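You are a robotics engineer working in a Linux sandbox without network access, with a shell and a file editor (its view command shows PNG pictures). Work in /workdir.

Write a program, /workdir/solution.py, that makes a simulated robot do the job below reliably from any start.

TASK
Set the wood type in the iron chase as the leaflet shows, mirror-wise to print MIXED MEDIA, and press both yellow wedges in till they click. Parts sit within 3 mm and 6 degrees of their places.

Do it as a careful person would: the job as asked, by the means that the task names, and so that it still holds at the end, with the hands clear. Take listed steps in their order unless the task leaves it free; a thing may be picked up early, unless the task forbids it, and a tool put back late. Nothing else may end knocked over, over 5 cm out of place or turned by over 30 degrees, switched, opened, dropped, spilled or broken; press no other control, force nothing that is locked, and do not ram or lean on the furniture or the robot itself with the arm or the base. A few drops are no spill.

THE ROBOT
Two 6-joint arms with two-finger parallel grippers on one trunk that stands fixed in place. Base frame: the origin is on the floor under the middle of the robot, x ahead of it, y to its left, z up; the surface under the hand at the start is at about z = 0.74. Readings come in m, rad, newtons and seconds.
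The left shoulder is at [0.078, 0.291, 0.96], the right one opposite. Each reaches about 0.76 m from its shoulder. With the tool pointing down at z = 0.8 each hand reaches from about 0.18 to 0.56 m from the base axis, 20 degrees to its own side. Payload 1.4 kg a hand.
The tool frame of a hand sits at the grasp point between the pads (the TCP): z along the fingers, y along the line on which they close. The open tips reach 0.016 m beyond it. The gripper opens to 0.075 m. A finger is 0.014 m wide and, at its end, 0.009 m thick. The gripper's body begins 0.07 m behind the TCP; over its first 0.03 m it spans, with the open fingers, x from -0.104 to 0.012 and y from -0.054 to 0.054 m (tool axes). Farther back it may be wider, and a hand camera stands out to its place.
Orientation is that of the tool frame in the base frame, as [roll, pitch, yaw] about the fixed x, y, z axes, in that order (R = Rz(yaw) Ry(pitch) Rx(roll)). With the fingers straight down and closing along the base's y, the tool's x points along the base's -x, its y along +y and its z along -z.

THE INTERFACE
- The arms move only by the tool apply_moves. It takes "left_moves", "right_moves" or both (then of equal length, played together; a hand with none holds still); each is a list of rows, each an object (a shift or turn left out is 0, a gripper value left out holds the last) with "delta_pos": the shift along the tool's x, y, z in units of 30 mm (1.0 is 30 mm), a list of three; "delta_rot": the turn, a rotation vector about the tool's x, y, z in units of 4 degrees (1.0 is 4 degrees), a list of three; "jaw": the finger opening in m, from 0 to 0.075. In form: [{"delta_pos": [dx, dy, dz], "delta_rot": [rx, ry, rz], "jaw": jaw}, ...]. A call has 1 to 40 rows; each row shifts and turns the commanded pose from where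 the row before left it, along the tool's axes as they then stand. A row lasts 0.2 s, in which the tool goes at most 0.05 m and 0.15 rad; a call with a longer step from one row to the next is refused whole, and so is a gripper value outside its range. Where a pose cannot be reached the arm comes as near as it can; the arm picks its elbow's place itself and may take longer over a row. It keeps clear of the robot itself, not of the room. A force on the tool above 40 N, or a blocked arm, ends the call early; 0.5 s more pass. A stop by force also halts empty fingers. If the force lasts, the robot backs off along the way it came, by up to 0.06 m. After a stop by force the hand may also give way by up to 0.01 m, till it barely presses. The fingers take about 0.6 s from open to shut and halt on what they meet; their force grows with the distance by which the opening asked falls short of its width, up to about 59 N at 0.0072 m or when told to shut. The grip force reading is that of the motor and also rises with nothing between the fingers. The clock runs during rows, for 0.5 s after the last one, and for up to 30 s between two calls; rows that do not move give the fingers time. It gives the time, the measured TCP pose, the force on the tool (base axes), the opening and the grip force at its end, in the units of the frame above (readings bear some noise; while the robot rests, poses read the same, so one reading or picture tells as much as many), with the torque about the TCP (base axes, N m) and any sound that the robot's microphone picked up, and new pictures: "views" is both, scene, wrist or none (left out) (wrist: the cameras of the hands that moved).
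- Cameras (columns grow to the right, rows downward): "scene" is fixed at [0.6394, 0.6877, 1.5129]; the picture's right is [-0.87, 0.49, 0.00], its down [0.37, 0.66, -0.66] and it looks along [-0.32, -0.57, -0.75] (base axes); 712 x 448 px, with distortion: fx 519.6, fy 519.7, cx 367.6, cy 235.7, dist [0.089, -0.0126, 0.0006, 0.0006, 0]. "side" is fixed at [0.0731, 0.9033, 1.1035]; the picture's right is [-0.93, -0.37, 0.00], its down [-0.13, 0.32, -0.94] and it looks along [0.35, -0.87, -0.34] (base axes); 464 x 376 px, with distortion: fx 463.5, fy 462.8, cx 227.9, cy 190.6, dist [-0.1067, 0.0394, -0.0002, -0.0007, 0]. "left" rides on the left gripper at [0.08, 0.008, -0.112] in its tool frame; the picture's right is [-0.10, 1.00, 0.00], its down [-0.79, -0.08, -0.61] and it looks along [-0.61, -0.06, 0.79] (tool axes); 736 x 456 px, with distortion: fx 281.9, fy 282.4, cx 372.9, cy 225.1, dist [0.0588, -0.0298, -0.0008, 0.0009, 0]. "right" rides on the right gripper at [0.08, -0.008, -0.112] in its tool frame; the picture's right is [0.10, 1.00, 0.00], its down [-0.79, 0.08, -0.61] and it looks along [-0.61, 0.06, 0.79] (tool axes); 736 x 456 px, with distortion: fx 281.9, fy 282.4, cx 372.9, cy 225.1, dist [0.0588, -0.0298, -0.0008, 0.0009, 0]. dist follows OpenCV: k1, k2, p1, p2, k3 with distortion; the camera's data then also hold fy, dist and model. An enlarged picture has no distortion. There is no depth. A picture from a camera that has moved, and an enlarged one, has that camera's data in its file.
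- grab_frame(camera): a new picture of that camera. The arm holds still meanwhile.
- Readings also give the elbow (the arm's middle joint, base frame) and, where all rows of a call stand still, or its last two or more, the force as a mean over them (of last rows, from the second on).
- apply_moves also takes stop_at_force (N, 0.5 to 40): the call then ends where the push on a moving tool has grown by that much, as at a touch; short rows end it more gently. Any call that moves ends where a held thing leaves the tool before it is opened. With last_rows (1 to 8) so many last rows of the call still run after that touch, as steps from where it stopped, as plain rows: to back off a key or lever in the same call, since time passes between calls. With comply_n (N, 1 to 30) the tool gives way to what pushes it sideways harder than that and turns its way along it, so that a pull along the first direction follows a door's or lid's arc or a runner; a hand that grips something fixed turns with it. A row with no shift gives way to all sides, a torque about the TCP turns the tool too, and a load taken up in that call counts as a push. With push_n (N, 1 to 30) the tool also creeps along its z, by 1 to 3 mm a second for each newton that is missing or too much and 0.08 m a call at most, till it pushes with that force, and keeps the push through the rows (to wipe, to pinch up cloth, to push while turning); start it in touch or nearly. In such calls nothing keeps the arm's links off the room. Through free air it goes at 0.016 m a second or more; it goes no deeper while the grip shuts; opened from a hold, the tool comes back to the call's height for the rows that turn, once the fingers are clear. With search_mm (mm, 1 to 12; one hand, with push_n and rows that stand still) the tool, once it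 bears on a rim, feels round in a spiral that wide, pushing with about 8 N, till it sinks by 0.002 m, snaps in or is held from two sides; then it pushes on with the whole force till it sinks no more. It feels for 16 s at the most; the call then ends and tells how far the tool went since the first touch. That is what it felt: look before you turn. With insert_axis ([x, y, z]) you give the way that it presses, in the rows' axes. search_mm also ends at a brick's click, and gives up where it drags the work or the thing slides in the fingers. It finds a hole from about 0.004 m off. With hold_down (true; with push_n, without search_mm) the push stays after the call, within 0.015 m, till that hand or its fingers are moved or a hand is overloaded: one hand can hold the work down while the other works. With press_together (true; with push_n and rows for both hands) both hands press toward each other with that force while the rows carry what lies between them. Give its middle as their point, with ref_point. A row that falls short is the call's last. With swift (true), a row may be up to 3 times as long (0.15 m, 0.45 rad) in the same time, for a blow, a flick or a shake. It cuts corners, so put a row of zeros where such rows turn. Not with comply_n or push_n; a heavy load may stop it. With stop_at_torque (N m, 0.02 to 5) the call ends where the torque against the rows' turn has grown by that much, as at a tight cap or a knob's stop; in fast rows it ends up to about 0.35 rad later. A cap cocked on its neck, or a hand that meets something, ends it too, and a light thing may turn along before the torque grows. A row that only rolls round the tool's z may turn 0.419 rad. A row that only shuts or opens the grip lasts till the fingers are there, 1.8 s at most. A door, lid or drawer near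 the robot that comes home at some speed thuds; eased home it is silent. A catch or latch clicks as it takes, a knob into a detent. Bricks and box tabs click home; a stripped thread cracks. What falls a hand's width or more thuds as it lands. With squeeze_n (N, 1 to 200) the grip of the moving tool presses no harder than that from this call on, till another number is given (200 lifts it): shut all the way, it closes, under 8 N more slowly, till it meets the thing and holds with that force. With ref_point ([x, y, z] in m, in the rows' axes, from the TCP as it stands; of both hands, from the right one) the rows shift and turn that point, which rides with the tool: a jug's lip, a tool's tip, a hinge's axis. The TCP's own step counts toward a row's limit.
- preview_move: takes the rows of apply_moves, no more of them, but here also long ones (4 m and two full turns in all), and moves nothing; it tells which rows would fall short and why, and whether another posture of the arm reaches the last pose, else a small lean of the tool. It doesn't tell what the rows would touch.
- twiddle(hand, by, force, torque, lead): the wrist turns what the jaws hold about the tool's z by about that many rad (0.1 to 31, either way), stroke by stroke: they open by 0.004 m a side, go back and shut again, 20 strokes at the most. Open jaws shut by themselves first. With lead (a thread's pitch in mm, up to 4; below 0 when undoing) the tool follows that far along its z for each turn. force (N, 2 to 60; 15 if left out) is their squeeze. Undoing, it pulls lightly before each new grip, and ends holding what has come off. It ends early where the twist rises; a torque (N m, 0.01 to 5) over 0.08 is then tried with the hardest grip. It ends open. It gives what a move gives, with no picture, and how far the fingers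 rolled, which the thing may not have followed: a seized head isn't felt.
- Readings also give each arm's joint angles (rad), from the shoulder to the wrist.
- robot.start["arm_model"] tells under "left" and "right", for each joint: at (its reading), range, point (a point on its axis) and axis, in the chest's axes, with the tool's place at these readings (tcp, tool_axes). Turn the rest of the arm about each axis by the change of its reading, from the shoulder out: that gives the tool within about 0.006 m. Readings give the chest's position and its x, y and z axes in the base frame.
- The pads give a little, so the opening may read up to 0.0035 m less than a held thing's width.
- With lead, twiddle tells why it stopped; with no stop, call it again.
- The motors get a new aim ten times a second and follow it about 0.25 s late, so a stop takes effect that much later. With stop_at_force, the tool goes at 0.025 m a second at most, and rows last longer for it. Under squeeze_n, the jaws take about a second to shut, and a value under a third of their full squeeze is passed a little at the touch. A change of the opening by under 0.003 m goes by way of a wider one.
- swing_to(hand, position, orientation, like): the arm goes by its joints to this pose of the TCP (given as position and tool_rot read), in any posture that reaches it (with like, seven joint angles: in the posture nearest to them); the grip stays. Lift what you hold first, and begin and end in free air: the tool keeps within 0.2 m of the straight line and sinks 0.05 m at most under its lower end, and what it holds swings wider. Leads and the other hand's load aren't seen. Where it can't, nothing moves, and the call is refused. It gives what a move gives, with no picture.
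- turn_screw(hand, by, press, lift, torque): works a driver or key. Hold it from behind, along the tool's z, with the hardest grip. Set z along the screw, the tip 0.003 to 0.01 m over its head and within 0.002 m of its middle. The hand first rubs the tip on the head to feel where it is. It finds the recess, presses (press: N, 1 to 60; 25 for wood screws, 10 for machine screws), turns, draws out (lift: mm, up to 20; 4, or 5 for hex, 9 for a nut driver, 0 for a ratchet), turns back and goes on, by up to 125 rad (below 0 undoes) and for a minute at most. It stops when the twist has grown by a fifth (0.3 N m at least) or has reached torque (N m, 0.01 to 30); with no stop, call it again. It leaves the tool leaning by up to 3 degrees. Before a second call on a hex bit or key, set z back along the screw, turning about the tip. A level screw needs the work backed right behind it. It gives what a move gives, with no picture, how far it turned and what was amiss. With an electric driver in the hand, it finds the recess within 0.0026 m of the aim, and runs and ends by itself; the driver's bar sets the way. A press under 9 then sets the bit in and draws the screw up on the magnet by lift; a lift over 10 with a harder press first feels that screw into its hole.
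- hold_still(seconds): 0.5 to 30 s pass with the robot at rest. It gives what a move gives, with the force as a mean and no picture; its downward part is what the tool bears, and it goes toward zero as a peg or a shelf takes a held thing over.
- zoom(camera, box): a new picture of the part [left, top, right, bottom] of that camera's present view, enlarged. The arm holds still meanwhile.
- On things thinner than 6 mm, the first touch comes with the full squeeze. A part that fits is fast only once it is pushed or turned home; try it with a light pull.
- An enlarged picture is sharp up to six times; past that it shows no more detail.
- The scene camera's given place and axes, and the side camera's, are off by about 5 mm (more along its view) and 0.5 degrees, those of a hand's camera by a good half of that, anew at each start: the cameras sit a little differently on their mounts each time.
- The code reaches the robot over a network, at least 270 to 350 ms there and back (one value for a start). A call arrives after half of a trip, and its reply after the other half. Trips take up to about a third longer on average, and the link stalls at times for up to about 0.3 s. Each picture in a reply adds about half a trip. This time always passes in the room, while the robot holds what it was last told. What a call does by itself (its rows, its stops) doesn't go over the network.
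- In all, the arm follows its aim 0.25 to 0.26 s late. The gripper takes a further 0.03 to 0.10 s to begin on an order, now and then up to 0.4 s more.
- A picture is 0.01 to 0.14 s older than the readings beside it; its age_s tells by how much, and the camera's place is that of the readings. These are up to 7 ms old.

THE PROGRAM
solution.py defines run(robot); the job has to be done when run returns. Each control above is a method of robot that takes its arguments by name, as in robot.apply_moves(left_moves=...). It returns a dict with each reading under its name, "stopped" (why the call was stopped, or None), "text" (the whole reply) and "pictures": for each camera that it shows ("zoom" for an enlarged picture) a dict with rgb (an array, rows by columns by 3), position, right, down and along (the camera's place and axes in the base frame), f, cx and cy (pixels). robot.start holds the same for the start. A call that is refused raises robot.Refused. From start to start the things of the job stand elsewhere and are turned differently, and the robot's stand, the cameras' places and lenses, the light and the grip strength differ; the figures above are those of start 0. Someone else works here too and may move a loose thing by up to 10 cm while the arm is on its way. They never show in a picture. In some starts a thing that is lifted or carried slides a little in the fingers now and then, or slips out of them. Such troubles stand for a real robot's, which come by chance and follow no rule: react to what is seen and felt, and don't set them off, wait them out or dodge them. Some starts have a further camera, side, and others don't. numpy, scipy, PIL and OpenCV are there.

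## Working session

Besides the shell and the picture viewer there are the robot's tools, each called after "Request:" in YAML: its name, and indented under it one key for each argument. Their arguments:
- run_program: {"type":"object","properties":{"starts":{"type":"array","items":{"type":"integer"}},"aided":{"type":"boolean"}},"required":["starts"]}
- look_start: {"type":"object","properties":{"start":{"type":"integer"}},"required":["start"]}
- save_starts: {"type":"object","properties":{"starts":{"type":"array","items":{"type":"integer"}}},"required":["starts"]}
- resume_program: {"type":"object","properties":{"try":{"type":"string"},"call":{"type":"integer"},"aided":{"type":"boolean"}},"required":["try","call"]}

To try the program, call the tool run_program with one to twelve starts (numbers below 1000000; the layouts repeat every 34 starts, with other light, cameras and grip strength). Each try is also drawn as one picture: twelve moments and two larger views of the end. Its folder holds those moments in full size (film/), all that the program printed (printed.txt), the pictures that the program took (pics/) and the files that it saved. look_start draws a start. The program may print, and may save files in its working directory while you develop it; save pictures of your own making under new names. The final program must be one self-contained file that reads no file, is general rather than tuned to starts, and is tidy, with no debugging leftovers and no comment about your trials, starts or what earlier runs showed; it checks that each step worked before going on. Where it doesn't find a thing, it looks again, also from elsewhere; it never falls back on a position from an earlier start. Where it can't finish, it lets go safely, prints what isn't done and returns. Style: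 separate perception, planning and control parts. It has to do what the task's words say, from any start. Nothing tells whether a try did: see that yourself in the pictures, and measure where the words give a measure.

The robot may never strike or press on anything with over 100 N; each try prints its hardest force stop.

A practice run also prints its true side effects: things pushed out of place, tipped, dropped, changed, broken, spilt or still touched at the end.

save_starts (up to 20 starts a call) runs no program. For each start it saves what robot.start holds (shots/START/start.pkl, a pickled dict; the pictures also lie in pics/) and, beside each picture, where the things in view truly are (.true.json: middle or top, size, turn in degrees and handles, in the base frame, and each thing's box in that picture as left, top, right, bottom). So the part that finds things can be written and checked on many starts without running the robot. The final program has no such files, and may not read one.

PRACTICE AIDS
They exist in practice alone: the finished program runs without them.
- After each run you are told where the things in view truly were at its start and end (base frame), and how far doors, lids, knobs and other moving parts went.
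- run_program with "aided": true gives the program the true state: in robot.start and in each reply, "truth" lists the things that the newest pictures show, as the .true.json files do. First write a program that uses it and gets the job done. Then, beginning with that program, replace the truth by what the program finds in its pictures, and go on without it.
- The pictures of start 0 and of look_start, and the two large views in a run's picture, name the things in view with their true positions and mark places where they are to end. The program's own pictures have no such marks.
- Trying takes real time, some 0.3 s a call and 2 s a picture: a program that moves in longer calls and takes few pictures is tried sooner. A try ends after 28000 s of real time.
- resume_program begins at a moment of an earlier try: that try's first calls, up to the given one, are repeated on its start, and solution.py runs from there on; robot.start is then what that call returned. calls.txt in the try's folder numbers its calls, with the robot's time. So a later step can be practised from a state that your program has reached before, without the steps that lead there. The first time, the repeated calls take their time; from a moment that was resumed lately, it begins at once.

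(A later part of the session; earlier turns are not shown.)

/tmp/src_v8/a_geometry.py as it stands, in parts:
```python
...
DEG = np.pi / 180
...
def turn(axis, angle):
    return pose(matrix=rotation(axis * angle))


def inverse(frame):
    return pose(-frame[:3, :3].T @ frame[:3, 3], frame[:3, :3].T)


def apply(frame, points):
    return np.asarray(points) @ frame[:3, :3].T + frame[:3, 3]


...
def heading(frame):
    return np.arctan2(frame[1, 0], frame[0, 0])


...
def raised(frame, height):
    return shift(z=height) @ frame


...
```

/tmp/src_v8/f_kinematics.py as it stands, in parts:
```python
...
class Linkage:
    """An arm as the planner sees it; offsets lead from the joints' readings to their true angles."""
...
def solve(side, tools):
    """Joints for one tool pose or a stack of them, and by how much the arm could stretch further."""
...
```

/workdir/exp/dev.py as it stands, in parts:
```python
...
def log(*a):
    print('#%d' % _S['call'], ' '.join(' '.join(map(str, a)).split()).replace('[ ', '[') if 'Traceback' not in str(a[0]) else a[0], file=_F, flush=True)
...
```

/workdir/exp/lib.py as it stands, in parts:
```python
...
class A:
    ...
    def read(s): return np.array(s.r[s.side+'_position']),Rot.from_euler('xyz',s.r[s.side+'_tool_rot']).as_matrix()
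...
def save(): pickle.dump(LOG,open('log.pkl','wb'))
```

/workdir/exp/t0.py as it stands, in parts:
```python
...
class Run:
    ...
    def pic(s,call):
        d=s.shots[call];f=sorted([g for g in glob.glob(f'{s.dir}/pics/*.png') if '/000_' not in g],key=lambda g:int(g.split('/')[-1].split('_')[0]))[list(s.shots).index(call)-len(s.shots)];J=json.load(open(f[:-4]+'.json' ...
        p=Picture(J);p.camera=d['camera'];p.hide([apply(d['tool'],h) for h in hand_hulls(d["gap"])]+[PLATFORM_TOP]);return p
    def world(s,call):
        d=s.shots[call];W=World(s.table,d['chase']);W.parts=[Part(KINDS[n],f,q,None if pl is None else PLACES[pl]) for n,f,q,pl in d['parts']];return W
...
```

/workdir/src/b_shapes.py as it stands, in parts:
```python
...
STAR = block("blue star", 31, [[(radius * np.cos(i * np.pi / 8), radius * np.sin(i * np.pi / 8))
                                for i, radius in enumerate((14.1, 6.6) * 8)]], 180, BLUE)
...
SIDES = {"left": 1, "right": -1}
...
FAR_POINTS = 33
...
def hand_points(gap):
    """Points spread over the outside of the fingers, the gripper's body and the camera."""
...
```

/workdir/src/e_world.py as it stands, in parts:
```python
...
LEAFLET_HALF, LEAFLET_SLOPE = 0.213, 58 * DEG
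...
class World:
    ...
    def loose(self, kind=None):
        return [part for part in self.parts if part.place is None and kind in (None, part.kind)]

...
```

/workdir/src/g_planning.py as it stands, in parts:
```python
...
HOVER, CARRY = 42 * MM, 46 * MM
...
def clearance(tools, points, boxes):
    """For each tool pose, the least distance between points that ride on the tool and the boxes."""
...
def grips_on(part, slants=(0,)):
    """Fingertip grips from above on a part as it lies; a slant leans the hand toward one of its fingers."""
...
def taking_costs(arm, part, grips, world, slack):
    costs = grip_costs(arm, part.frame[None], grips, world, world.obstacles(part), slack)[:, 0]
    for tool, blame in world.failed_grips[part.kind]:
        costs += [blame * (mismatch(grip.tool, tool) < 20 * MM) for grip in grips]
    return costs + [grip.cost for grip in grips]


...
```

Request:
run_program:
  starts: [54,56,57,87]
  aided: true

```text
start 54: the program ran to its end; ended at 926 s after 415 calls; force stops 0; side effects: none; picture: runs/036_start54/film.png
truly, at the start (base frame, m): iron chase middle [0.427, 0.043, 0.754], turned -90.0 degrees; letter m block middle [0.323, 0.273, 0.757], turned 166.0 degrees; letter i block middle [0.309, -0.016, 0.755], turned -80.0 degrees; letter x block middle [0.393, 0.419, 0.758], turned -58.0 degrees; letter e block middle [0.547, -0.33, 0.758], turned 32.0 degrees; letter d block middle [0.442, 0.258, 0.758], turned 85.0 degrees; red diamond block middle [0.395, -0.281, 0.758], turned 78.0 degrees; blue star block middle [0.598, -0.239, 0.758], turned 177.0 degrees; letter m block middle [0.607, 0.189, 0.758], turned 72.0 degrees; letter e block middle [0.464, -0.352, 0.757], turned -130.0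 degrees; letter d block middle [0.502, 0.454, 0.752], turned -92.0 degrees; letter i block middle [0.442, -0.117, 0.758], turned -176.0 degrees; letter a block middle [0.544, 0.115, 0.758], turned -14.0 degrees; spacing bar middle [0.563, -0.023, 0.752], turned -110.0 degrees; yellow wedge middle [0.332, 0.082, 0.756], turned 171.0 degrees; yellow wedge middle [0.337, -0.208, 0.756], turned -178.0 degrees
truly, at the end (base frame, m): iron chase middle [0.427, 0.042, 0.754], turned -90.0 degrees; letter m block middle [0.457, -0.033, 0.763], turned -90.0 degrees; letter i block middle [0.398, 0.077, 0.763], turned -90.0 degrees; letter x block middle [0.457, 0.017, 0.763], turned 90.0 degrees; letter e block middle [0.398, 0.028, 0.763], turned -90.0 degrees; letter d block middle [0.457, 0.071, 0.763], turned -90.0 degrees; red diamond block middle [0.457, 0.102, 0.763], turned 90.0 degrees; blue star block middle [0.398, -0.036, 0.763], turned -90.0 degrees; letter m block middle [0.398, -0.002, 0.763], turned -90.0 degrees; letter e block middle [0.457, 0.044, 0.763], turned -90.0 degrees; letter d block middle [0.398, 0.055, 0.763], turned -90.0 degrees; letter i block middle [0.457, -0.007, 0.763], turned -90.0 degrees; letter a block middle [0.398, 0.102, 0.763], turned -90.0 degrees; spacing bar middle [0.427, 0.043, 0.757], turned -90.0 degrees; yellow wedge middle [0.457, 0.128, 0.762], turned 90.0 degrees; yellow wedge middle [0.398, 0.128, 0.762], turned -89.0 degrees
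The type is set and both wedges have clicked.

start 56: the program ran to its end; ended at 864 s after 401 calls; force stops 0; side effects: none; picture: runs/036_start56/film.png
truly, at the start (base frame, m): iron chase middle [0.382, 0.05, 0.754], turned -90.0 degrees; letter m block middle [0.502, 0.273, 0.758], turned -118.0 degrees; letter i block middle [0.415, -0.11, 0.758], turned 175.0 degrees; letter x block middle [0.458, 0.374, 0.758], turned 166.0 degrees; letter e block middle [0.254, -0.035, 0.752], turned -170.0 degrees; letter d block middle [0.345, 0.377, 0.758], turned -57.0 degrees; red diamond block middle [0.525, -0.261, 0.758], turned 73.0 degrees; blue star block middle [0.496, -0.066, 0.758], turned -155.0 degrees; letter m block middle [0.564, 0.338, 0.758], turned -84.0 degrees; letter e block middle [0.416, -0.283, 0.758], turned 74.0 degrees; letter d block middle [0.277, 0.146, 0.757], turned 155.0 degrees; letter i block middle [0.541, 0.05, 0.758], turned 53.0 degrees; letter a block middle [0.44, 0.247, 0.758], turned 92.0 degrees; spacing bar middle [0.566, -0.092, 0.752], turned -96.0 degrees; yellow wedge middle [0.558, 0.184, 0.756], turned 36.0 degrees; yellow wedge middle [0.287, -0.269, 0.756], turned 47.0 degrees
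truly, at the end (base frame, m): iron chase middle [0.382, 0.05, 0.754], turned -90.0 degrees; letter m block middle [0.412, -0.026, 0.763], turned -90.0 degrees; letter i block middle [0.412, 0.0, 0.763], turned -90.0 degrees; letter x block middle [0.412, 0.024, 0.763], turned 90.0 degrees; letter e block middle [0.353, 0.035, 0.763], turned -90.0 degrees; letter d block middle [0.412, 0.078, 0.763], turned -90.0 degrees; red diamond block middle [0.412, 0.109, 0.763], turned 90.0 degrees; blue star block middle [0.353, -0.029, 0.763], turned -90.0 degrees; letter m block middle [0.353, 0.005, 0.763], turned -90.0 degrees; letter e block middle [0.412, 0.051, 0.763], turned -90.0 degrees; letter d block middle [0.353, 0.062, 0.763], turned -90.0 degrees; letter i block middle [0.353, 0.084, 0.763], turned 90.0 degrees; letter a block middle [0.353, 0.109, 0.763], turned -90.0 degrees; spacing bar middle [0.382, 0.05, 0.757], turned -90.0 degrees; yellow wedge middle [0.412, 0.135, 0.762], turned -90.0 degrees; yellow wedge middle [0.353, 0.135, 0.762], turned 90.0 degrees
The type is set and both wedges have clicked.

start 57: the program ran to its end; ended at 862 s after 331 calls; force stops 0; side effects: none; picture: runs/036_start57/film.png
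truly, at the start (base frame, m): iron chase middle [0.462, 0.057, 0.754], turned -92.0 degrees; letter m block middle [0.572, 0.354, 0.758], turned -117.0 degrees; letter i block middle [0.406, -0.315, 0.758], turned -63.0 degrees; letter x block middle [0.473, 0.465, 0.755], turned -42.0 degrees; letter e block middle [0.58, -0.083, 0.758], turned 78.0 degrees; letter d block middle [0.641, 0.219, 0.758], turned 112.0 degrees; red diamond block middle [0.374, -0.19, 0.758], turned -165.0 degrees; blue star block middle [0.71, -0.207, 0.752], turned -12.0 degrees; letter m block middle [0.427, 0.258, 0.758], turned -88.0 degrees; letter e block middle [0.578, 0.058, 0.758], turned -172.0 degrees; letter d block middle [0.361, -0.077, 0.758], turned -43.0 degrees; letter i block middle [0.462, -0.158, 0.758], turned 36.0 degrees; letter a block middle [0.574, 0.272, 0.758], turned 177.0 degrees; spacing bar middle [0.654, -0.013, 0.752], turned 90.0 degrees; yellow wedge middle [0.372, 0.24, 0.756], turned -76.0 degrees; yellow wedge middle [0.65, -0.249, 0.756], turned 43.0 degrees
truly, at the end (base frame, m): iron chase middle [0.462, 0.057, 0.754], turned -92.0 degrees; letter m block middle [0.572, 0.354, 0.758], turned -117.0 degrees; letter i block middle [0.406, -0.315, 0.758], turned -63.0 degrees; letter x block middle [0.491, 0.031, 0.763], turned -92.0 degrees; letter e block middle [0.58, -0.083, 0.758], turned 78.0 degrees; letter d block middle [0.641, 0.219, 0.758], turned 112.0 degrees; red diamond block middle [0.494, 0.117, 0.763], turned -92.0 degrees; blue star block middle [0.71, -0.207, 0.752], turned -12.0 degrees; letter m block middle [0.49, -0.019, 0.763], turned -92.0 degrees; letter e block middle [0.492, 0.058, 0.763], turned -92.0 degrees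; letter d block middle [0.493, 0.085, 0.763], turned -92.0 degrees; letter i block middle [0.491, 0.007, 0.763], turned 88.0 degrees; letter a block middle [0.574, 0.272, 0.758], turned 177.0 degrees; spacing bar middle [0.463, 0.057, 0.757], turned 88.0 degrees; yellow wedge middle [0.372, 0.24, 0.756], turned -76.0 degrees; yellow wedge middle [0.65, -0.249, 0.756], turned 43.0 degrees
Setback: no grip is found for the blue star.
Setback: no grip is found for the blue star.
Setback: no grip is found for the blue star.
Setback: no grip is found for the blue star.
Setback: no grip is found for the blue star.
Setback: no grip is found for the blue star.
Setback: no grip is found for the blue star.
Setback: no grip is found for the blue star.
Setback: no grip is found for the blue star.
Setback: no grip is found for the blue star.
Setback: no grip is found for the blue star.
Setback: no grip is found for the blue star.
Setback: no grip is found for the blue star.
Setback: no grip is found for the blue star.
Setback: no grip is found for the blue star.
Setback: no grip is found for the blue star.
Setback: no grip is found for the blue star.
Setback: no grip is found for the blue star.
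Setback: no grip is found for the blue star.
Setback: no grip is found for the blue star.
Setback: no grip is found for the blue star.
Setback: no grip is found for the blue star.
Setback: no grip is found for the blue star.
Setback: no grip is found for the blue star.
Setback: no grip is found for the blue star.
Setback: no grip is found for the blue star.
Setback: no grip is found for the blue star.
Setback: no grip is found for the blue star.
Setback: no grip is found for the blue star.
Setback: no grip is found for the blue star.
Stopped, since the work makes no headway.
Not done: blue star (near row), letter M (near row), letter E (near row), letter D (near row), letter I (near row), letter A (near row), yellow wedge (far row), yellow wedge (near row).

start 87: the program ran to its end; ended at 1146 s after 514 calls; force stops 0; side effects: none; picture: runs/036_start87/film.png
truly, at the start (base frame, m): iron chase middle [0.482, 0.1, 0.754], turned -90.0 degrees; letter m block middle [0.598, 0.255, 0.758], turned 54.0 degrees; letter i block middle [0.617, -0.283, 0.758], turned 5.0 degrees; letter x block middle [0.505, 0.372, 0.758], turned -99.0 degrees; letter e block middle [0.674, 0.184, 0.758], turned 7.0 degrees; letter d block middle [0.369, 0.313, 0.755], turned 139.0 degrees; red diamond block middle [0.47, -0.289, 0.758], turned 104.0 degrees; blue star block middle [0.65, -0.134, 0.758], turned 25.0 degrees; letter m block middle [0.447, 0.435, 0.758], turned -161.0 degrees; letter e block middle [0.542, -0.177, 0.758], turned 58.0 degrees; letter d block middle [0.509, 0.3, 0.758], turned -108.0 degrees; letter i block middle [0.401, -0.172, 0.758], turned 139.0 degrees; letter a block middle [0.657, 0.383, 0.758], turned -23.0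 degrees; spacing bar middle [0.62, 0.041, 0.752], turned 120.0 degrees; yellow wedge middle [0.385, 0.182, 0.756], turned 47.0 degrees; yellow wedge middle [0.561, -0.321, 0.75], turned -22.0 degrees
truly, at the end (base frame, m): iron chase middle [0.483, 0.099, 0.754], turned -90.0 degrees; letter m block middle [0.513, 0.024, 0.763], turned -90.0 degrees; letter i block middle [0.454, 0.134, 0.763], turned -90.0 degrees; letter x block middle [0.513, 0.074, 0.763], turned 90.0 degrees; letter e block middle [0.454, 0.085, 0.763], turned -90.0 degrees; letter d block middle [0.513, 0.128, 0.763], turned -90.0 degrees; red diamond block middle [0.513, 0.159, 0.763], turned -90.0 degrees; blue star block middle [0.454, 0.021, 0.763], turned 90.0 degrees; letter m block middle [0.454, 0.055, 0.763], turned -90.0 degrees; letter e block middle [0.513, 0.101, 0.763], turned -90.0 degrees; letter d block middle [0.454, 0.112, 0.763], turned -90.0 degrees; letter i block middle [0.513, 0.05, 0.763], turned 90.0 degrees; letter a block middle [0.454, 0.159, 0.763], turned -90.0 degrees; spacing bar middle [0.483, 0.099, 0.757], turned 90.0 degrees; yellow wedge middle [0.512, 0.185, 0.762], turned 90.0 degrees; yellow wedge middle [0.454, 0.185, 0.762], turned 89.0 degrees
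Setback: the yellow wedge lies otherwise than thought.
Setback: the yellow wedge has shifted in the fingers.
The type is set and both wedges have clicked.
```

```bash
cd /workdir; export OMP_NUM_THREADS=1 OPENBLAS_NUM_THREADS=1; grep -n 'calibrate\|blue star' runs/036_start57/log.txt | grep -v SET | head -24 | cut -c1-170; cat > /tmp/v8.py <<'E'
exec(open('/workdir/exp/t0.py').read())
import re
def arms_of(R):
    L=[l for l in open(R.dir+'/log.txt') if 'calibrate ->' in l][1]
    return [Linkage(s,np.array(a.split(),float)*DEG) for s,a in zip(SIDES,re.findall(r'\[([^\]]*)\]',L))]
R=Run('036_start57');A=arms_of(R);cs=list(R.shots);c=cs[-3];W=R.world(c)
if not W.loose(STAR): c=cs[-4];W=R.world(c)
p=W.loose(STAR)[0];print(c,p.frame[:3,3]*1e3,heading(p.frame)/DEG,'in stand',apply(inverse(W.table.stand[0]@turn(Y,LEAFLET_SLOPE)),p.frame[:3,3])*1e3)
arm=A[1];G=grips_on(p,(0,10,-10,20,-20));T=np.array([p.frame@g.tool for g in G])
j,st=solve('right',T);j2,st2=solve('right',raised(T,CARRY))
for i in np.argsort(-st)[:400]:
    pts=hand_points(G[i].opening);cl=clearance(T[i:i+1],pts,[W.table.stand])[0]
    if st[i]>-.005 and abs(G[i].dip)<1e-6 and G[i].opening-G[i].width>.012: print('x',T[i][:3,0],'z',T[i][:3,2],'stretch %.0f %.0f'%(st[i]*1e3,st2[i]*1e3),'pitch/roll',(j[i]-arm.offsets)[[3,5]]/DEG,'stand %.0f'%(cl*1e3),'low %.0f'%(apply(T[i],pts[-FAR_POINTS:])[:,2].min()*1e3-746),'cost',taking_costs(arm,p,[G[i]],W,1.0))
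Image.fromarray(np.vstack([np.clip(R.pic(k).rgb,0,255).astype(np.uint8) for k in cs[-4:-1]])).save('/tmp/v8.png')
E
python3 /tmp/v8.py | head -50
```

```text
10:#20 calibrate -> 3 sightings [2.2 -0.9 0.5 3. -0.8 0.4] [-0.2 -1. 0.3 -0. 1.8 0.2] (451.5 66.5 745.9 | 0.0 -0.0 y-90.6)
16:#25 calibrate -> 9 sightings [2.3 0.2 -0.3 2.8 -0.6 0.6] [0.4 0.7 -1.1 0.2 1.5 -0.4] (458.4 68.1 744.3 | 0.0 -0.0 y-90.5)
97:#35 identify -> blue star 0.78 0.88 (706.6 -192.9 742.7 | 1.9 0.9 y169.1)
98:#35 admit -> blue star score 0.78 share 0.88 (706.6 -192.9 742.7 | 1.9 0.9 y169.1) ADDED
469:#194 measure -> blue star score 0.81 share 0.89 change [-3.5 -0.6 -2.2 -0.4 0.4 0. ]
487:#200 measure -> blue star score 0.76 share 0.40 change [-0.3 2.3 -0.4 -0.6 2.2 -0.3]
517:#209 forget -> blue star inchase(261.8 254.2 -3.1 | 1.2 3.5 y-100.6) TRUE(255.2 257.1 -5.5 | tilt 0 y80)
567:#213 identify_fallen -> blue star 0.69 0.46 (358.3 155.4 764.6 | 88.9 0.0 y89.6) z[1. -0. 0.]
605:#218 identify -> blue star 0.77 1.00 (712.4 -195.5 740.4 | -0.9 0.1 y169.4)
606:#218 admit -> blue star score 0.77 share 1.00 (712.4 -195.5 740.4 | -0.9 0.1 y169.4) ADDED
732:#269 advance ==== 7 blue star cpu 208
734:#269 forget -> blue star inchase(260.2 254.2 -5.7 | -1.1 0.2 y-100.1) TRUE(255.2 257.1 -5.5 | tilt 0 y80)
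740:#272 identify -> blue star 0.77 1.00 (711.5 -194.0 739.6 | 0.7 0.2 y169.1)
741:#272 admit -> blue star score 0.77 share 1.00 (711.5 -194.0 739.6 | 0.7 0.2 y169.1) ADDED
742:#272 !! Setback no grip is found for the blue star
743:#272 advance ==== 7 blue star cpu 212
745:#272 forget -> blue star inchase(258.8 253.3 -6.4 | 0.4 0.3 y-100.5) TRUE(255.2 257.1 -5.5 | tilt 0 y80)
749:#274 identify -> blue star 0.76 1.00 (711.2 -199.2 739.9 | -0.1 1.5 y168.6)
750:#274 admit -> blue star score 0.76 share 1.00 (711.2 -199.2 739.9 | -0.1 1.5 y168.6) ADDED
751:#274 !! Setback no grip is found for the blue star
752:#274 advance ==== 7 blue star cpu 216
754:#274 forget -> blue star inchase(264.0 253.1 -6.1 | -0.3 1.6 y-101.0) TRUE(255.2 257.1 -5.5 | tilt 0 y80)
759:#276 identify -> blue star 0.80 1.00 (712.8 -193.4 739.7 | -0.5 -0.6 y-10.9)
760:#276 admit -> blue star score 0.80 share 1.00 (712.8 -193.4 739.7 | -0.5 -0.6 y-10.9) ADDEDTraceback (most recent call last):
  File "/tmp/v8.py", line 8, in <module>
    p=W.loose(STAR)[0];print(c,p.frame[:3,3]*1e3,heading(p.frame)/DEG,'in stand',apply(inverse(W.table.stand[0]@turn(Y,LEAFLET_SLOPE)),p.frame[:3,3])*1e3)
      ~~~~~~~~~~~~~^^^
IndexError: list index out of range
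```

```bash
cd /workdir; export OMP_NUM_THREADS=1 OPENBLAS_NUM_THREADS=1; sed -i 's/^if not W.loose(STAR).*/c=max(k for k in cs if R.world(k).loose(STAR));W=R.world(c)/' /tmp/v8.py; python3 /tmp/v8.py | head -50
```

```text
Traceback (most recent call last):
  File "/tmp/v8.py", line 7, in <module>
    c=max(k for k in cs if R.world(k).loose(STAR));W=R.world(c)
  File "/tmp/v8.py", line 7, in <genexpr>
    c=max(k for k in cs if R.world(k).loose(STAR));W=R.world(c)
                           ~~~~~~~^^^
  File "<string>", line 38, in world
TypeError: 'NoneType' object is not iterable
```

```bash
cd /workdir; export OMP_NUM_THREADS=1 OPENBLAS_NUM_THREADS=1; sed -i 's/for k in cs if R.world(k)/for k in cs if R.shots[k]["parts"] and R.world(k)/' /tmp/v8.py; python3 /tmp/v8.py | head -50
```

```text
269 [ 712.4 -195.5  740.4] 169.44421490959598 in stand [  14.7 -262.8   -5.6]
x [ 0.8 -0.2  0.6] z [ 0.6 -0.1 -0.8] stretch 51 50 pitch/roll [ 14.6 159.3] stand -8 low 18 cost [inf]
x [ 0.8 -0.2  0.6] z [ 0.6 -0.1 -0.8] stretch 47 47 pitch/roll [ 15.5 159.4] stand -8 low 18 cost [inf]
x [ 0.8 -0.2  0.6] z [ 0.6 -0.1 -0.8] stretch 43 43 pitch/roll [ 16.5 159.6] stand -8 low 18 cost [inf]
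x [-0.6  0.1 -0.8] z [ 0.8 -0.1 -0.6] stretch 38 36 pitch/roll [  5.1 -15.7] stand -8 low 16 cost [inf]
x [ 0.8 -0.2  0.5] z [ 0.5 -0.1 -0.9] stretch 36 34 pitch/roll [ 25.4 158.7] stand -8 low 30 cost [inf]
x [-0.6  0.1 -0.8] z [ 0.8 -0.1 -0.6] stretch 35 33 pitch/roll [  6.2 -15.6] stand -7 low 16 cost [inf]
x [ 0.8 -0.2  0.5] z [ 0.5 -0.1 -0.9] stretch 32 30 pitch/roll [ 26.5 158.9] stand -8 low 30 cost [inf]
x [-0.6  0.1 -0.8] z [ 0.8 -0.1 -0.6] stretch 31 29 pitch/roll [  7.3 -15.5] stand -8 low 16 cost [inf]
x [ 0.8 -0.2  0.5] z [ 0.5 -0.1 -0.9] stretch 28 27 pitch/roll [ 27.7 159. ] stand -8 low 30 cost [inf]
x [-0.7  0.1 -0.7] z [ 0.7 -0.1 -0.7] stretch 21 18 pitch/roll [ 17.3 -16.7] stand -8 low 30 cost [inf]
x [ 0.9 -0.2  0.4] z [ 0.4 -0.1 -0.9] stretch 19 16 pitch/roll [ 37.5 158.4] stand -8 low 41 cost [inf]
x [-0.7  0.1 -0.7] z [ 0.7 -0.1 -0.7] stretch 18 15 pitch/roll [ 18.8 -16.6] stand -7 low 30 cost [inf]
x [ 0.9 -0.2  0.4] z [ 0.4 -0.1 -0.9] stretch 15 13 pitch/roll [ 39.  158.5] stand -8 low 41 cost [inf]
x [-0.7  0.1 -0.7] z [ 0.7 -0.1 -0.7] stretch 14 11 pitch/roll [ 20.5 -16.5] stand -8 low 30 cost [inf]
x [ 0.9 -0.2  0.4] z [ 0.4 -0.1 -0.9] stretch 12 9 pitch/roll [ 40.8 158.7] stand -7 low 41 cost [inf]
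x [-0.8  0.1 -0.6] z [ 0.6 -0.1 -0.8] stretch 3 -1 pitch/roll [ 34.  -17.5] stand -8 low 45 cost [inf]
x [ 0.9 -0.2  0.3] z [ 0.3 -0.  -0.9] stretch 1 -3 pitch/roll [ 55.2 158.3] stand -8 low 52 cost [inf]
x [-0.8  0.1 -0.6] z [ 0.6 -0.1 -0.8] stretch -1 -5 pitch/roll [ 40.2 -17.4] stand -7 low 45 cost [inf]
x [ 0.9 -0.2  0.3] z [ 0.3 -0.  -0.9] stretch -2 -6 pitch/roll [ 59.3 158.4] stand -8 low 52 cost [inf]
x [-0.8  0.1 -0.6] z [ 0.6 -0.1 -0.8] stretch -4 -8 pitch/roll [ 40.2 -17.3] stand -9 low 45 cost [inf]
```

View /tmp/v8.png

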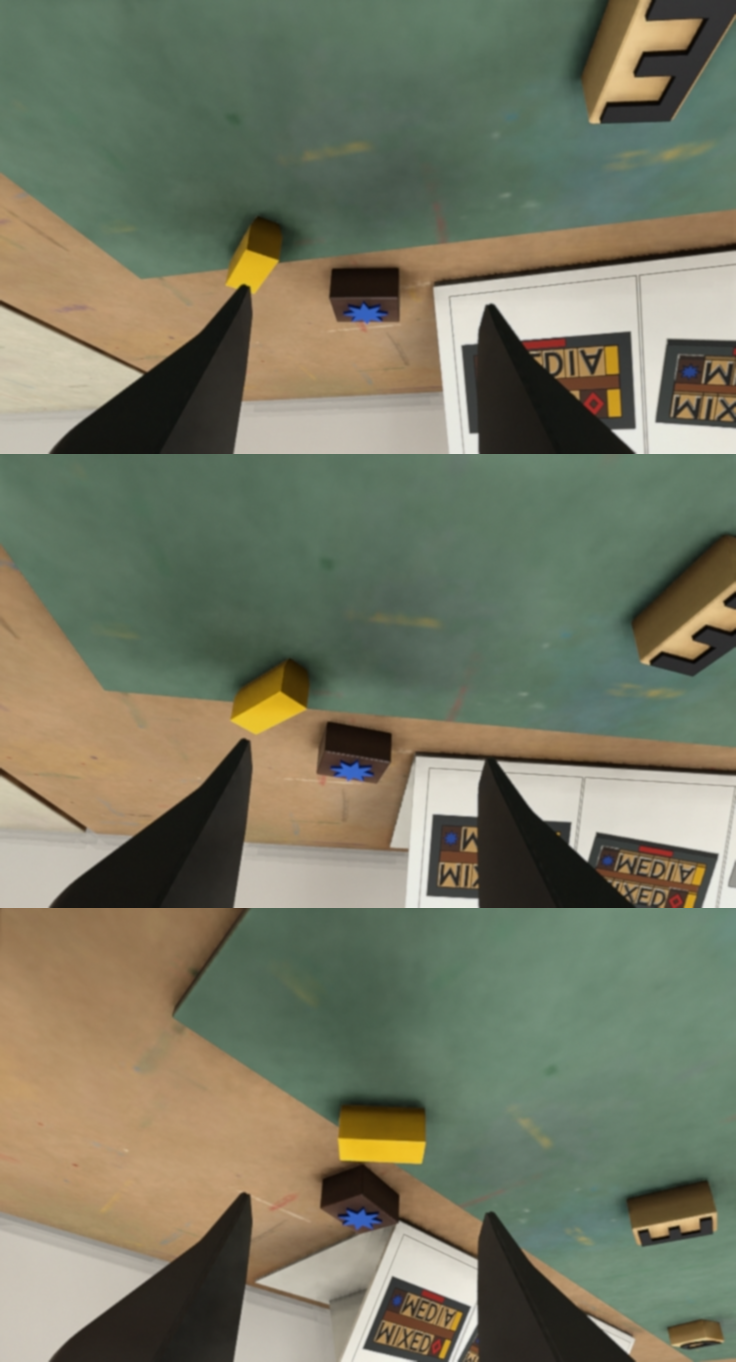

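View /workdir/runs/036_start57/pics/000_scene.png

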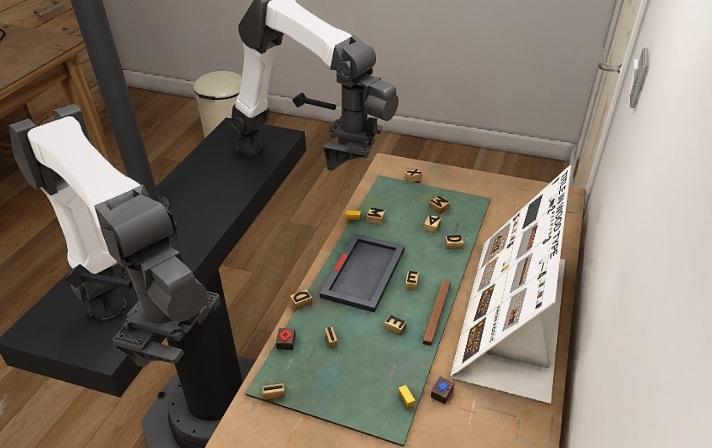

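```bash
cd /workdir; export OMP_NUM_THREADS=1 OPENBLAS_NUM_THREADS=1; grep -n 'table.stand\|\.stand' src/*.py exp/t_plan.py exp/dry.py exp/dev.py| cut -c1-190; cat exp/t_plan.py; cat truth.py; ls shots
```

```text
src/e_world.py:61:        self.stand = (foot @ turn(Y, -LEAFLET_SLOPE), np.array([-0.02, -half, -0.3]), np.array([0.34, half, 3 * MM]))
src/g_planning.py:46:                     + shortfall(clearance(tools, points, [world.table.stand]) - (1 - slack) * 5 * MM, 25 * MM)
src/g_planning.py:68:        room = np.array([clearance(tools, points, [world.table.stand]) / (30 * MM), (lowest - 20 * MM) / (18 * MM),
exp/t_plan.py:9:    T.mat=shift(*c,MAT_TOP);T.stand=(T.mat@shift(.158+.008)@turn(Y,-LEAFLET_SLOPE),np.array([-.02,-.24,-.3]),np.array([.34,.24,0]))
exec(open('/workdir/exp/t0.py').read())
ARMS=[Linkage(s,np.zeros(6)) for s in SIDES]
def true_world(st):
    TH=true_things(st);C=[f for k,f,_ in TH if k is CHASE][0];pts=np.array([f[:2,3] for k,f,_ in TH])
    T=Table.__new__(Table);T.half=np.array([.158,.39])
    known={0:(.44,.05),3:(.382,0),7:(.49,.10),8:(.39,.10),9:(.39,-.05),14:(.44,0),16:(.49,0)}
    on=[f[:2,3] for k,f,t in TH if t['centre'][2]>.7575]
    c=known.get(st,(max(max(p[0] for p in on)-.14,min(p[0] for p in on)+.14) if st else 0,(pts[:,1].max()+pts[:,1].min())/2))
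    T.mat=shift(*c,MAT_TOP);T.stand=(T.mat@shift(.158+.008)@turn(Y,-LEAFLET_SLOPE),np.array([-.02,-.24,-.3]),np.array([.34,.24,0]))
    W=World(T,C);W.parts=[Part(k,f,1) for k,f,_ in TH if k is not CHASE];return W
def gdesc(g):
    z=g.tool[:3,2];x=g.tool[:3,0];return '%+d'%round(np.degrees(np.arcsin(x[2])*-1))+('' if abs(g.tool[1,1])>.9 else 'w')+('/%d'%round(np.degrees(np.arcsin(g.tool[2,1]))) if .05<abs(g.tool[2,1])<.5 else '')+('' if g.opening-g.width>.012 else 'n')
if __name__=='__main__':
  for st in map(int,sys.argv[1:]):
    W=true_world(st);out=[];t=time.time();n=0
    for place in PLACES:
        for k in range(4):
            p=plan_move(W,ARMS,place)
            if p is None:
                part=[q for q in W.parts if q.kind is place.kind and not q.place][0];out.append(f'NONE({place.kind.name} {part.frame[:2,3]*1e3} {heading(part.frame)/DEG:.0f})');part.place=place;part.frame=W.chase@place.frame;break
            n+=1;out.append(('~' if p.spot is not None else '')+place.kind.name.split()[1][0]+p.arm.side[0]+gdesc(p.grip)+(f'[{p.cost:.1f}]' if p.cost>2.5 else ''))
            if p.spot is None: p.part.place=place;p.part.frame=W.chase@place.frame@p.flip;break
            p.part.frame=p.spot
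    print(st,n,'%.0fs'%(time.time()-t),' '.join(out),flush=True)
import json,glob,pickle,numpy as np
def things(i):
    out={}
    for f in sorted(glob.glob(f'/workdir/shots/{i}/pics/*.true.json')):
        for t in json.load(open(f))['things']:
            out[(t['name'],tuple(t['centre']))]=t
    return list(out.values())
def start(i): return pickle.load(open(f'/workdir/shots/{i}/start.pkl','rb'))
0
1
10
11
12
13
14
15
16
17
18
19
2
3
4
5
6
7
8
9
```

```bash
cd /workdir; ls; wc -l src/*.py; cat src/e_world.py
```

```text
build.py
exp
pics
runs
shots
solution.py
src
start0
truth.py
   113 src/a_geometry.py
   287 src/b_shapes.py
   213 src/c_edges.py
   257 src/d_search.py
   346 src/e_world.py
    88 src/f_kinematics.py
    32 src/g_calibration.py
   379 src/g_planning.py
   169 src/h_arm.py
   464 src/i_job.py
  2348 total


# ======================================================================================
# Perception: the table and what lies on it
# ======================================================================================

EVERYWHERE = np.ones(MAP_SHAPE, bool)
LEAFLET_HALF, LEAFLET_SLOPE = 0.213, 58 * DEG
SURE, IN_VIEW = 0.72, 0.35


def mean_of_views(views, measure):
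    """For each cell of the map, the mean vote (-1 to 1) on its colour in the views that show it."""
    votes = sum(np.clip(measure(*np.moveaxis(colours + 1, -1, 0)), -1, 1) * seen for colours, seen in views)
    return (votes / np.maximum(sum(seen.astype(int) for _, seen in views), 1)).astype(np.float32)


def greenness(red, green, _):
    return 20 * (green - red) / (green + red + 20)


def whiteness(red, green, blue):
    return np.maximum(np.min([(blue / red - 0.7) / 0.2, (1.16 - green / red) / 0.1, (red - 70) / 70], 0), -0.2)


def mat_pattern(x, y):
    return (np.abs(x) < MAT_HALF[0]) & (np.abs(y) < MAT_HALF[1])


def leaflet_pattern(x, y):
    """Plus one on the lowest strip of the leaflet, and minus one before that strip and beside it."""
    strip, along = (x > 0) & (x < 0.025), np.abs(y) < LEAFLET_HALF
    return np.sign(x) * along * (np.abs(x) < 0.025) - strip * ~along * (np.abs(y) < LEAFLET_HALF + 0.08)


def best_match(votes, pattern, headings, allowed):
    """The level pose, at an allowed cell, in which a pattern over its x and y agrees best with the votes."""
    around, options = CELL * (np.indices((241, 361)).T - (120, 180)), []
    for way in (turn(Z, angle) for angle in headings):
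        kernel = pattern(*(around @ way[:2, :2]).T).astype(np.float32)
        agreement = cv2.filter2D(votes, -1, kernel, borderType=cv2.BORDER_CONSTANT)[allowed]
        options.append((agreement.max(), shift(*MAP_POINTS[allowed][agreement.argmax()], MAT_TOP) @ way))
    return max(options, key=lambda option: option[0])[1]


def map_in(frame):
    """The x and the y of the map's cells in a level frame."""
    return np.moveaxis((MAP_POINTS - frame[:2, 3]) @ frame[:2, :2], -1, 0)


class Table:
    """The mat, with its x axis toward the leaflet, the leaflet's leaning stand as a box, and where parts may lie."""

    def __init__(self, pictures):
        views = [overhead(picture, MAT_TOP) for picture in pictures]
        self.mat = best_match(mean_of_views(views, greenness), mat_pattern, np.arange(-15, 15, 0.5) * DEG, EVERYWHERE)
        ahead, aside = map_in(self.mat)
        foot = best_match(mean_of_views(views, whiteness), leaflet_pattern, [heading(self.mat)],
                          (np.abs(ahead - MAT_HALF[0] - 0.02) < 0.06) & (np.abs(aside) < MAT_HALF[1] / 2))
        half = LEAFLET_HALF + 0.02
        self.stand = (foot @ turn(Y, -LEAFLET_SLOPE), np.array([-0.02, -half, -0.3]), np.array([0.34, half, 3 * MM]))
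        beyond, across = map_in(foot)
        behind = (beyond > 5 * MM) & (np.abs(across) < half + 0.06)
        self.region = (np.abs(ahead) < MAT_HALF[0] + 0.11) & (np.abs(aside) < MAT_HALF[1] + 0.11) & ~behind

    def inset(self, points):
        """How far points lie inside the mat's edge."""
        return (MAT_HALF - np.abs(apply(inverse(self.mat), points)[..., :2])).min(-1)


@dataclass(eq=False)
class Part:
    """A part, where it was last seen and how well, and the place that it has taken."""
    kind: Kind
    frame: np.ndarray
    quality: float = 0.0
    place: Place = None

    def middle(self):
        return apply(self.frame, self.kind.size * (0, 0, 0.5))

    def box(self, margin=0.0):
        return self.kind.box(self.frame, margin)

    def stance(self):
        """The frame under the part that is turned as the part is, but for quarter turns that bring z up."""
        up = np.abs(self.frame[2, :3]).argmax()
        z_axis = np.eye(3)[up] * np.sign(self.frame[2, up])
        y_axis = X if up == 1 else Y
        way = pose(matrix=np.c_[np.cross(y_axis, z_axis), y_axis, z_axis])
        size = np.abs(way[:3, :3]).T @ self.kind.size
        return shift(z=self.kind.size[2] / 2) @ way @ shift(z=-size[2] / 2), size

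    def has_fallen(self):
        return self.stance()[0][2, 2] < 0.5

    def overlaps(self, others):
        return any(box_distance(other.box(), self.middle()) <= 0 for other in others)

    def crowds(self, others):
        corners = apply(self.frame, self.kind.points())
        return any(box_distance(other.box(), corners).min() < 20 * MM for other in others)


def view_quality(picture, point):
    """Pixels to a millimetre on a level face at the point, in the direction where they are fewest."""
    return picture.detail(point) * max(unit(picture.camera[:3, 3] - point)[2], 0)


class World:
    """All that is known about the things on the table, and for each kind the grips that have failed on it."""

    def __init__(self, table, chase):
        self.table, self.chase, self.parts, self.failed_grips = table, chase, [], defaultdict(list)

    # ---- what is where ----

    def missing(self):
        return NEEDED - Counter(part.kind for part in self.parts)

    def holder(self, place):
        return next((part for part in self.parts if part.place is place), None)

    def loose(self, kind=None):
        return [part for part in self.parts if part.place is None and kind in (None, part.kind)]

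    def forget(self, part):
        self.parts = [other for other in self.parts if other is not part]

    def drop_doubles(self):
        """Loose parts that take up the same room as another are one with it; the best seen is kept."""
        for part in sorted(self.loose(), key=lambda part: part.quality):
            if part.overlaps(other for other in self.parts if other is not part):
                self.forget(part)

    def beside_chase(self, point):
        """How far a point is from the chase, seen from above; negative over it."""
        return (np.abs(apply(inverse(self.chase), point)[:2]) - CHASE.size[:2] / 2).max()

    def hugs_chase(self, bar):
        """Whether the bar lies on the mat with no room for a finger between it and the chase, at either end."""
        return all(5 * MM < self.beside_chase(apply(bar.frame, end * X)) < 26 * MM for end in (-0.07, 0.07))

    def inside(self):
        return [part for part in self.parts if self.beside_chase(part.middle()) < 0]

    def floors(self, point):
        """The heights at which a part near the point may rest."""
        if self.beside_chase(point) > 10 * MM:
            return [MAT_TOP - MM]
        return self.chase[2, 3] + np.array([BED_FLOOR, CHASE.size[2], 28 * MM])

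    def offset(self, part, place):
        return inverse(self.chase @ place.frame) @ part.frame

    def is_seated(self, part, place, highest=6 * MM):
        """Whether a part is down in the chase, so near the place that its neighbours will push it home."""
        off = self.offset(part, place)
        underside = apply(off, np.c_[rectangle(*part.kind.size[:2]), np.zeros(4)])
        return (part.kind is place.kind and underside[:, 2].max() < highest + (part.kind is WEDGE) * 2 * MM
                and -9 * MM < off[0, 3] < 5 * MM and abs(off[1, 3]) < (30 if part.kind is BAR else 6) * MM
                and off[2, 2] > 0.9 and abs(wrap(heading(off), part.kind.period)) < 9 * DEG)

    def row_part(self, place, way):
        """The parts that are set before (-1) or after (1) a place in its row, the nearest first."""
        others = PLACES[PLACES.index(place)::way][1:]
        return [self.holder(other) for other in others if other.row == place.row and self.holder(other)]

    def lag(self, place):
        """By how much the row before a place falls short of being closed up."""
        return max([0.0] + [-self.offset(part, part.place)[0, 3] for part in self.row_part(place, -1)[:1]])

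    def bar_gap(self, bar):
        """The widest gap between the bar and where it lies when it bears on a closed-up far row."""
        return -apply(self.offset(bar, bar.place), [(-0.09, 0, 0), (0.09, 0, 0)])[:, 1].min()

    def blockers(self, but=None):
        """Boxes that may hide a part's edges from a camera; those of the bar are lost where type touches it."""
        walls = [(frame, low + 0.7 * MM, high - 0.7 * MM) for frame, low, high in chase_boxes(self.chase)[1:]]
        margin = 1.5 * MM if but and but.kind is BAR else -0.7 * MM
        return walls + [part.box(margin) for part in self.parts if part is not but]

    def obstacles(self, but=None):
        """Boxes that the hand has to keep clear of; set type counts as deeper, so that no finger rubs along it."""
        return chase_boxes(self.chase) + [
            part.box(np.array([0, 3 * MM, 0]) if part.place and part.kind is not BAR else 0.0)
            for part in self.parts if part is not but]

    # ---- learning from pictures ----

    def fit_chase(self, picture, held=None, radius=12 * MM):
        into, inside = inverse(self.chase), [part for part in self.inside() if part is not held]
        outline = CHASE.outline.carrying([part.kind.box(into @ part.frame, 0.5 * MM) for part in inside])
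        blockers = [part.box(0.5 * MM) for part in self.parts if part not in inside]
        fit = refit_long(picture, outline, self.chase, radius, stiffness(5, 1.2), blockers)
        if fit.score < SURE:
            guess = find_chase(picture, self.table.region).frame
            fit = max(fit, refit_long(picture, outline, guess, radius, stiffness(5, 1.2), blockers),
                      key=lambda fit: fit.score)
        return fit

    def track_chase(self, picture, held=None):
        """Corrects the chase's pose, and with it that of the parts inside; False if it is not seen."""
        fit = self.fit_chase(picture, held)
        change = to_twist(inverse(self.chase) @ fit.frame)
        near = np.linalg.norm(change[:3]) < 10 * MM and np.linalg.norm(change[3:]) < 3 * DEG
        if fit.score < (0.6 if near else SURE) or fit.share < (0.1 if near else 0.3):
            return False
        for part in self.inside():
            if part is not held:
                part.frame = fit.frame @ inverse(self.chase) @ part.frame
        self.chase = fit.frame
        return True

    def measure(self, picture, part):
        """Fits a part afresh near its known pose; a set part is taken to have moved only on good evidence."""
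        blockers, unmoved = self.blockers(part), Fit(part.frame)
        if part.kind is BAR:
            belief = stiffness((6, 4, 2), (0.7, 1.5, 3)) if part.place else stiffness((12, 6, 4), (2, 2, 4))
            start = levelled(part.frame) if lean(part.frame) < 6 * DEG else part.frame
            return refit_long(picture, BAR.outline, start, (5 if part.place else 14) * MM, belief, blockers)
        if part.place:
            unmoved = refit(picture, part.kind, part.frame, 6 * MM, stiffness(3, 3), blockers)
            if unmoved.score > SURE:
                return unmoved
        fit = refit(picture, part.kind, part.frame, 16 * MM, stiffness(6, 4), blockers, swing=6 * DEG)
        if 0.4 < fit.score < 0.8:
            fit = try_leaning(picture, part.kind, fit, blockers)
        return fit if fit.score > unmoved.score + 0.08 else unmoved

    def share_in_view(self, picture, part):
        return visible_edges(picture, part.kind.outline, part.frame, self.blockers(part)).share

    def review(self, picture, parts):
        """Measures those of the parts that are in view and lists the ones seen.

        A loose part that is missed is forgotten at once.  A set one that is missed, or seems out of
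        its place, is at first only doubted, by a quality of nil.
        """
        seen = []
        for part in list(parts):
            quality, share = view_quality(picture, part.middle()), self.share_in_view(picture, part)
            if quality < min(0.8 * part.quality, 0.9) or share < IN_VIEW:
                continue
            fit, trusted = self.measure(picture, part), part.place and part.quality
            strayed = trusted and not self.is_seated(Part(part.kind, fit.frame), part.place)
            if fit.is_fair() and not strayed:
                if quality > 0.7 * part.quality or distance(fit.frame, part.frame) > 8 * MM:
                    part.frame, part.quality = fit.frame, quality
                seen.append(part)
            elif quality > 0.7 and share > 0.6:
                if not trusted:
                    self.forget(part)
                part.quality = 0.0
        return seen

    def review_around(self, picture, part):
        """Measures a part's loose neighbours even if they were once seen better, so that their distances are right."""
        neighbours = [other for other in self.loose() if other is not part and distance(other.frame, part.frame) < 0.12]
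        for other in neighbours:
            other.quality = min(other.quality, 0.7)
        self.review(picture, neighbours)

    def review_type(self, picture):
        """Settles, by a picture in which the chase has been tracked, which parts are in their places."""
        for part in self.review(picture, self.inside()[::-1]):
            part.place = next((place for place in PLACES
                               if self.is_seated(part, place) and self.holder(place) in (None, part)), None)
        for place in PLACES:
            if place.kind in self.missing() and not self.holder(place):
                part = Part(place.kind, self.chase @ place.frame, place=place)
                fit = self.measure(picture, part)
                if self.is_seated(Part(place.kind, fit.frame), place) and self.admit(picture, place.kind, fit, IN_VIEW):
                    self.parts[-1].place = place

    def observe(self, picture):
        """Takes in all that a picture from close by shows."""
        if visible_edges(picture, CHASE.outline, self.chase).share > 0.2 and self.track_chase(picture):
            self.review_type(picture)
        inside = self.inside()
        self.review(picture, [part for part in self.parts if part not in inside])
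        self.scan(picture)

    def recognise(self, picture, part):
        """Tries all kinds and turns on a loose part; False if it has turned out to be of another kind."""
        if part.kind is BAR or part.place:
            return True
        known, blockers, point = self.measure(picture, part), self.blockers(part), part.middle() + 10 * MM * Z
        options = [identify(picture, point, SMALL_KINDS, self.floors(point), blockers)]
        if part.has_fallen() and part.kind is not WEDGE:
            options.append((part.kind, identify_fallen(picture, point, part.kind, self.floors(point), blockers)))
        kind, fit = max(options, key=lambda option: evidence(picture, *option))
        gain = evidence(picture, kind, fit) - evidence(picture, part.kind, known)
        if gain > (0.02 if shows_figure(picture, kind, fit.frame) else 0.15) and fit.score > SURE and fit.share > 0.5:
            if kind is not part.kind:
                self.forget(part)
                self.admit(picture, kind, fit)
                return False
            part.frame = nearest_alike(kind, fit.frame, part.frame)
        return True

    def novelties(self, picture, least_quality):
        """Points at which the picture shows something unknown, as long as small parts are missing."""
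        tried, known = [], None
        while known != len(self.parts):
            known = len(self.parts)
            for point in lumps(picture, self.table.region, [part.box(3 * MM) for part in self.loose()]):
                if (set(self.missing()) - {BAR} and view_quality(picture, point) > least_quality
                        and all(box_distance(part.box(), point - 10 * MM * Z) > 4 * MM for part in self.loose())
                        and all(np.linalg.norm(point - other) > 8 * MM for other in tried)):
                    tried.append(point)
                    yield point

    def scan(self, picture):
        """Looks for the missing parts wherever the picture shows something that is not yet known."""
        if BAR in self.missing():
            self.admit(picture, BAR, find_bar(picture, self.table.region, self.blockers()))
        for point in self.novelties(picture, 0.45):
            wanted = [kind for kind in self.missing() if kind is not BAR]
            self.admit(picture, *identify(picture, point, wanted, self.floors(point), self.blockers()))

    def scan_fallen(self, picture):
        """Looks likewise for missing parts that have fallen over, or that lean on something near."""
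        for point in self.novelties(picture, 1.0):
            kinds, floors, blockers = list(self.missing() - Counter([BAR])), self.floors(point), self.blockers()
            fits = [(kind, identify_fallen(picture, point, kind, floors, blockers))
                    for kind in kinds if kind is not WEDGE]
            if min(box_distance(box, point) for box in blockers) < 30 * MM:
                fits.append(identify_leaning(picture, point, kinds, floors[0], blockers))
            for kind, fit in sorted(fits, key=lambda entry: -entry[1].score):
                if self.admit(picture, kind, fit):
                    break

    def admit(self, picture, kind, fit, least_share=0.55):
        """Adds a well-fitted part if there is room for it, and says whether it did.

        A leaning one must fit better than others, above all an I, for which any dark stripe may pass.
        """
        leaning = (12 if kind is LETTER_I else 22) < lean(fit.frame) / DEG < 72
        if fit.score < SURE + 0.08 * leaning or fit.share < least_share:
            return False
        part = Part(kind, fit.frame, view_quality(picture, fit.frame[:3, 3]))
        if part.overlaps(self.parts):
            return False
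        self.parts.append(part)
        return True
```

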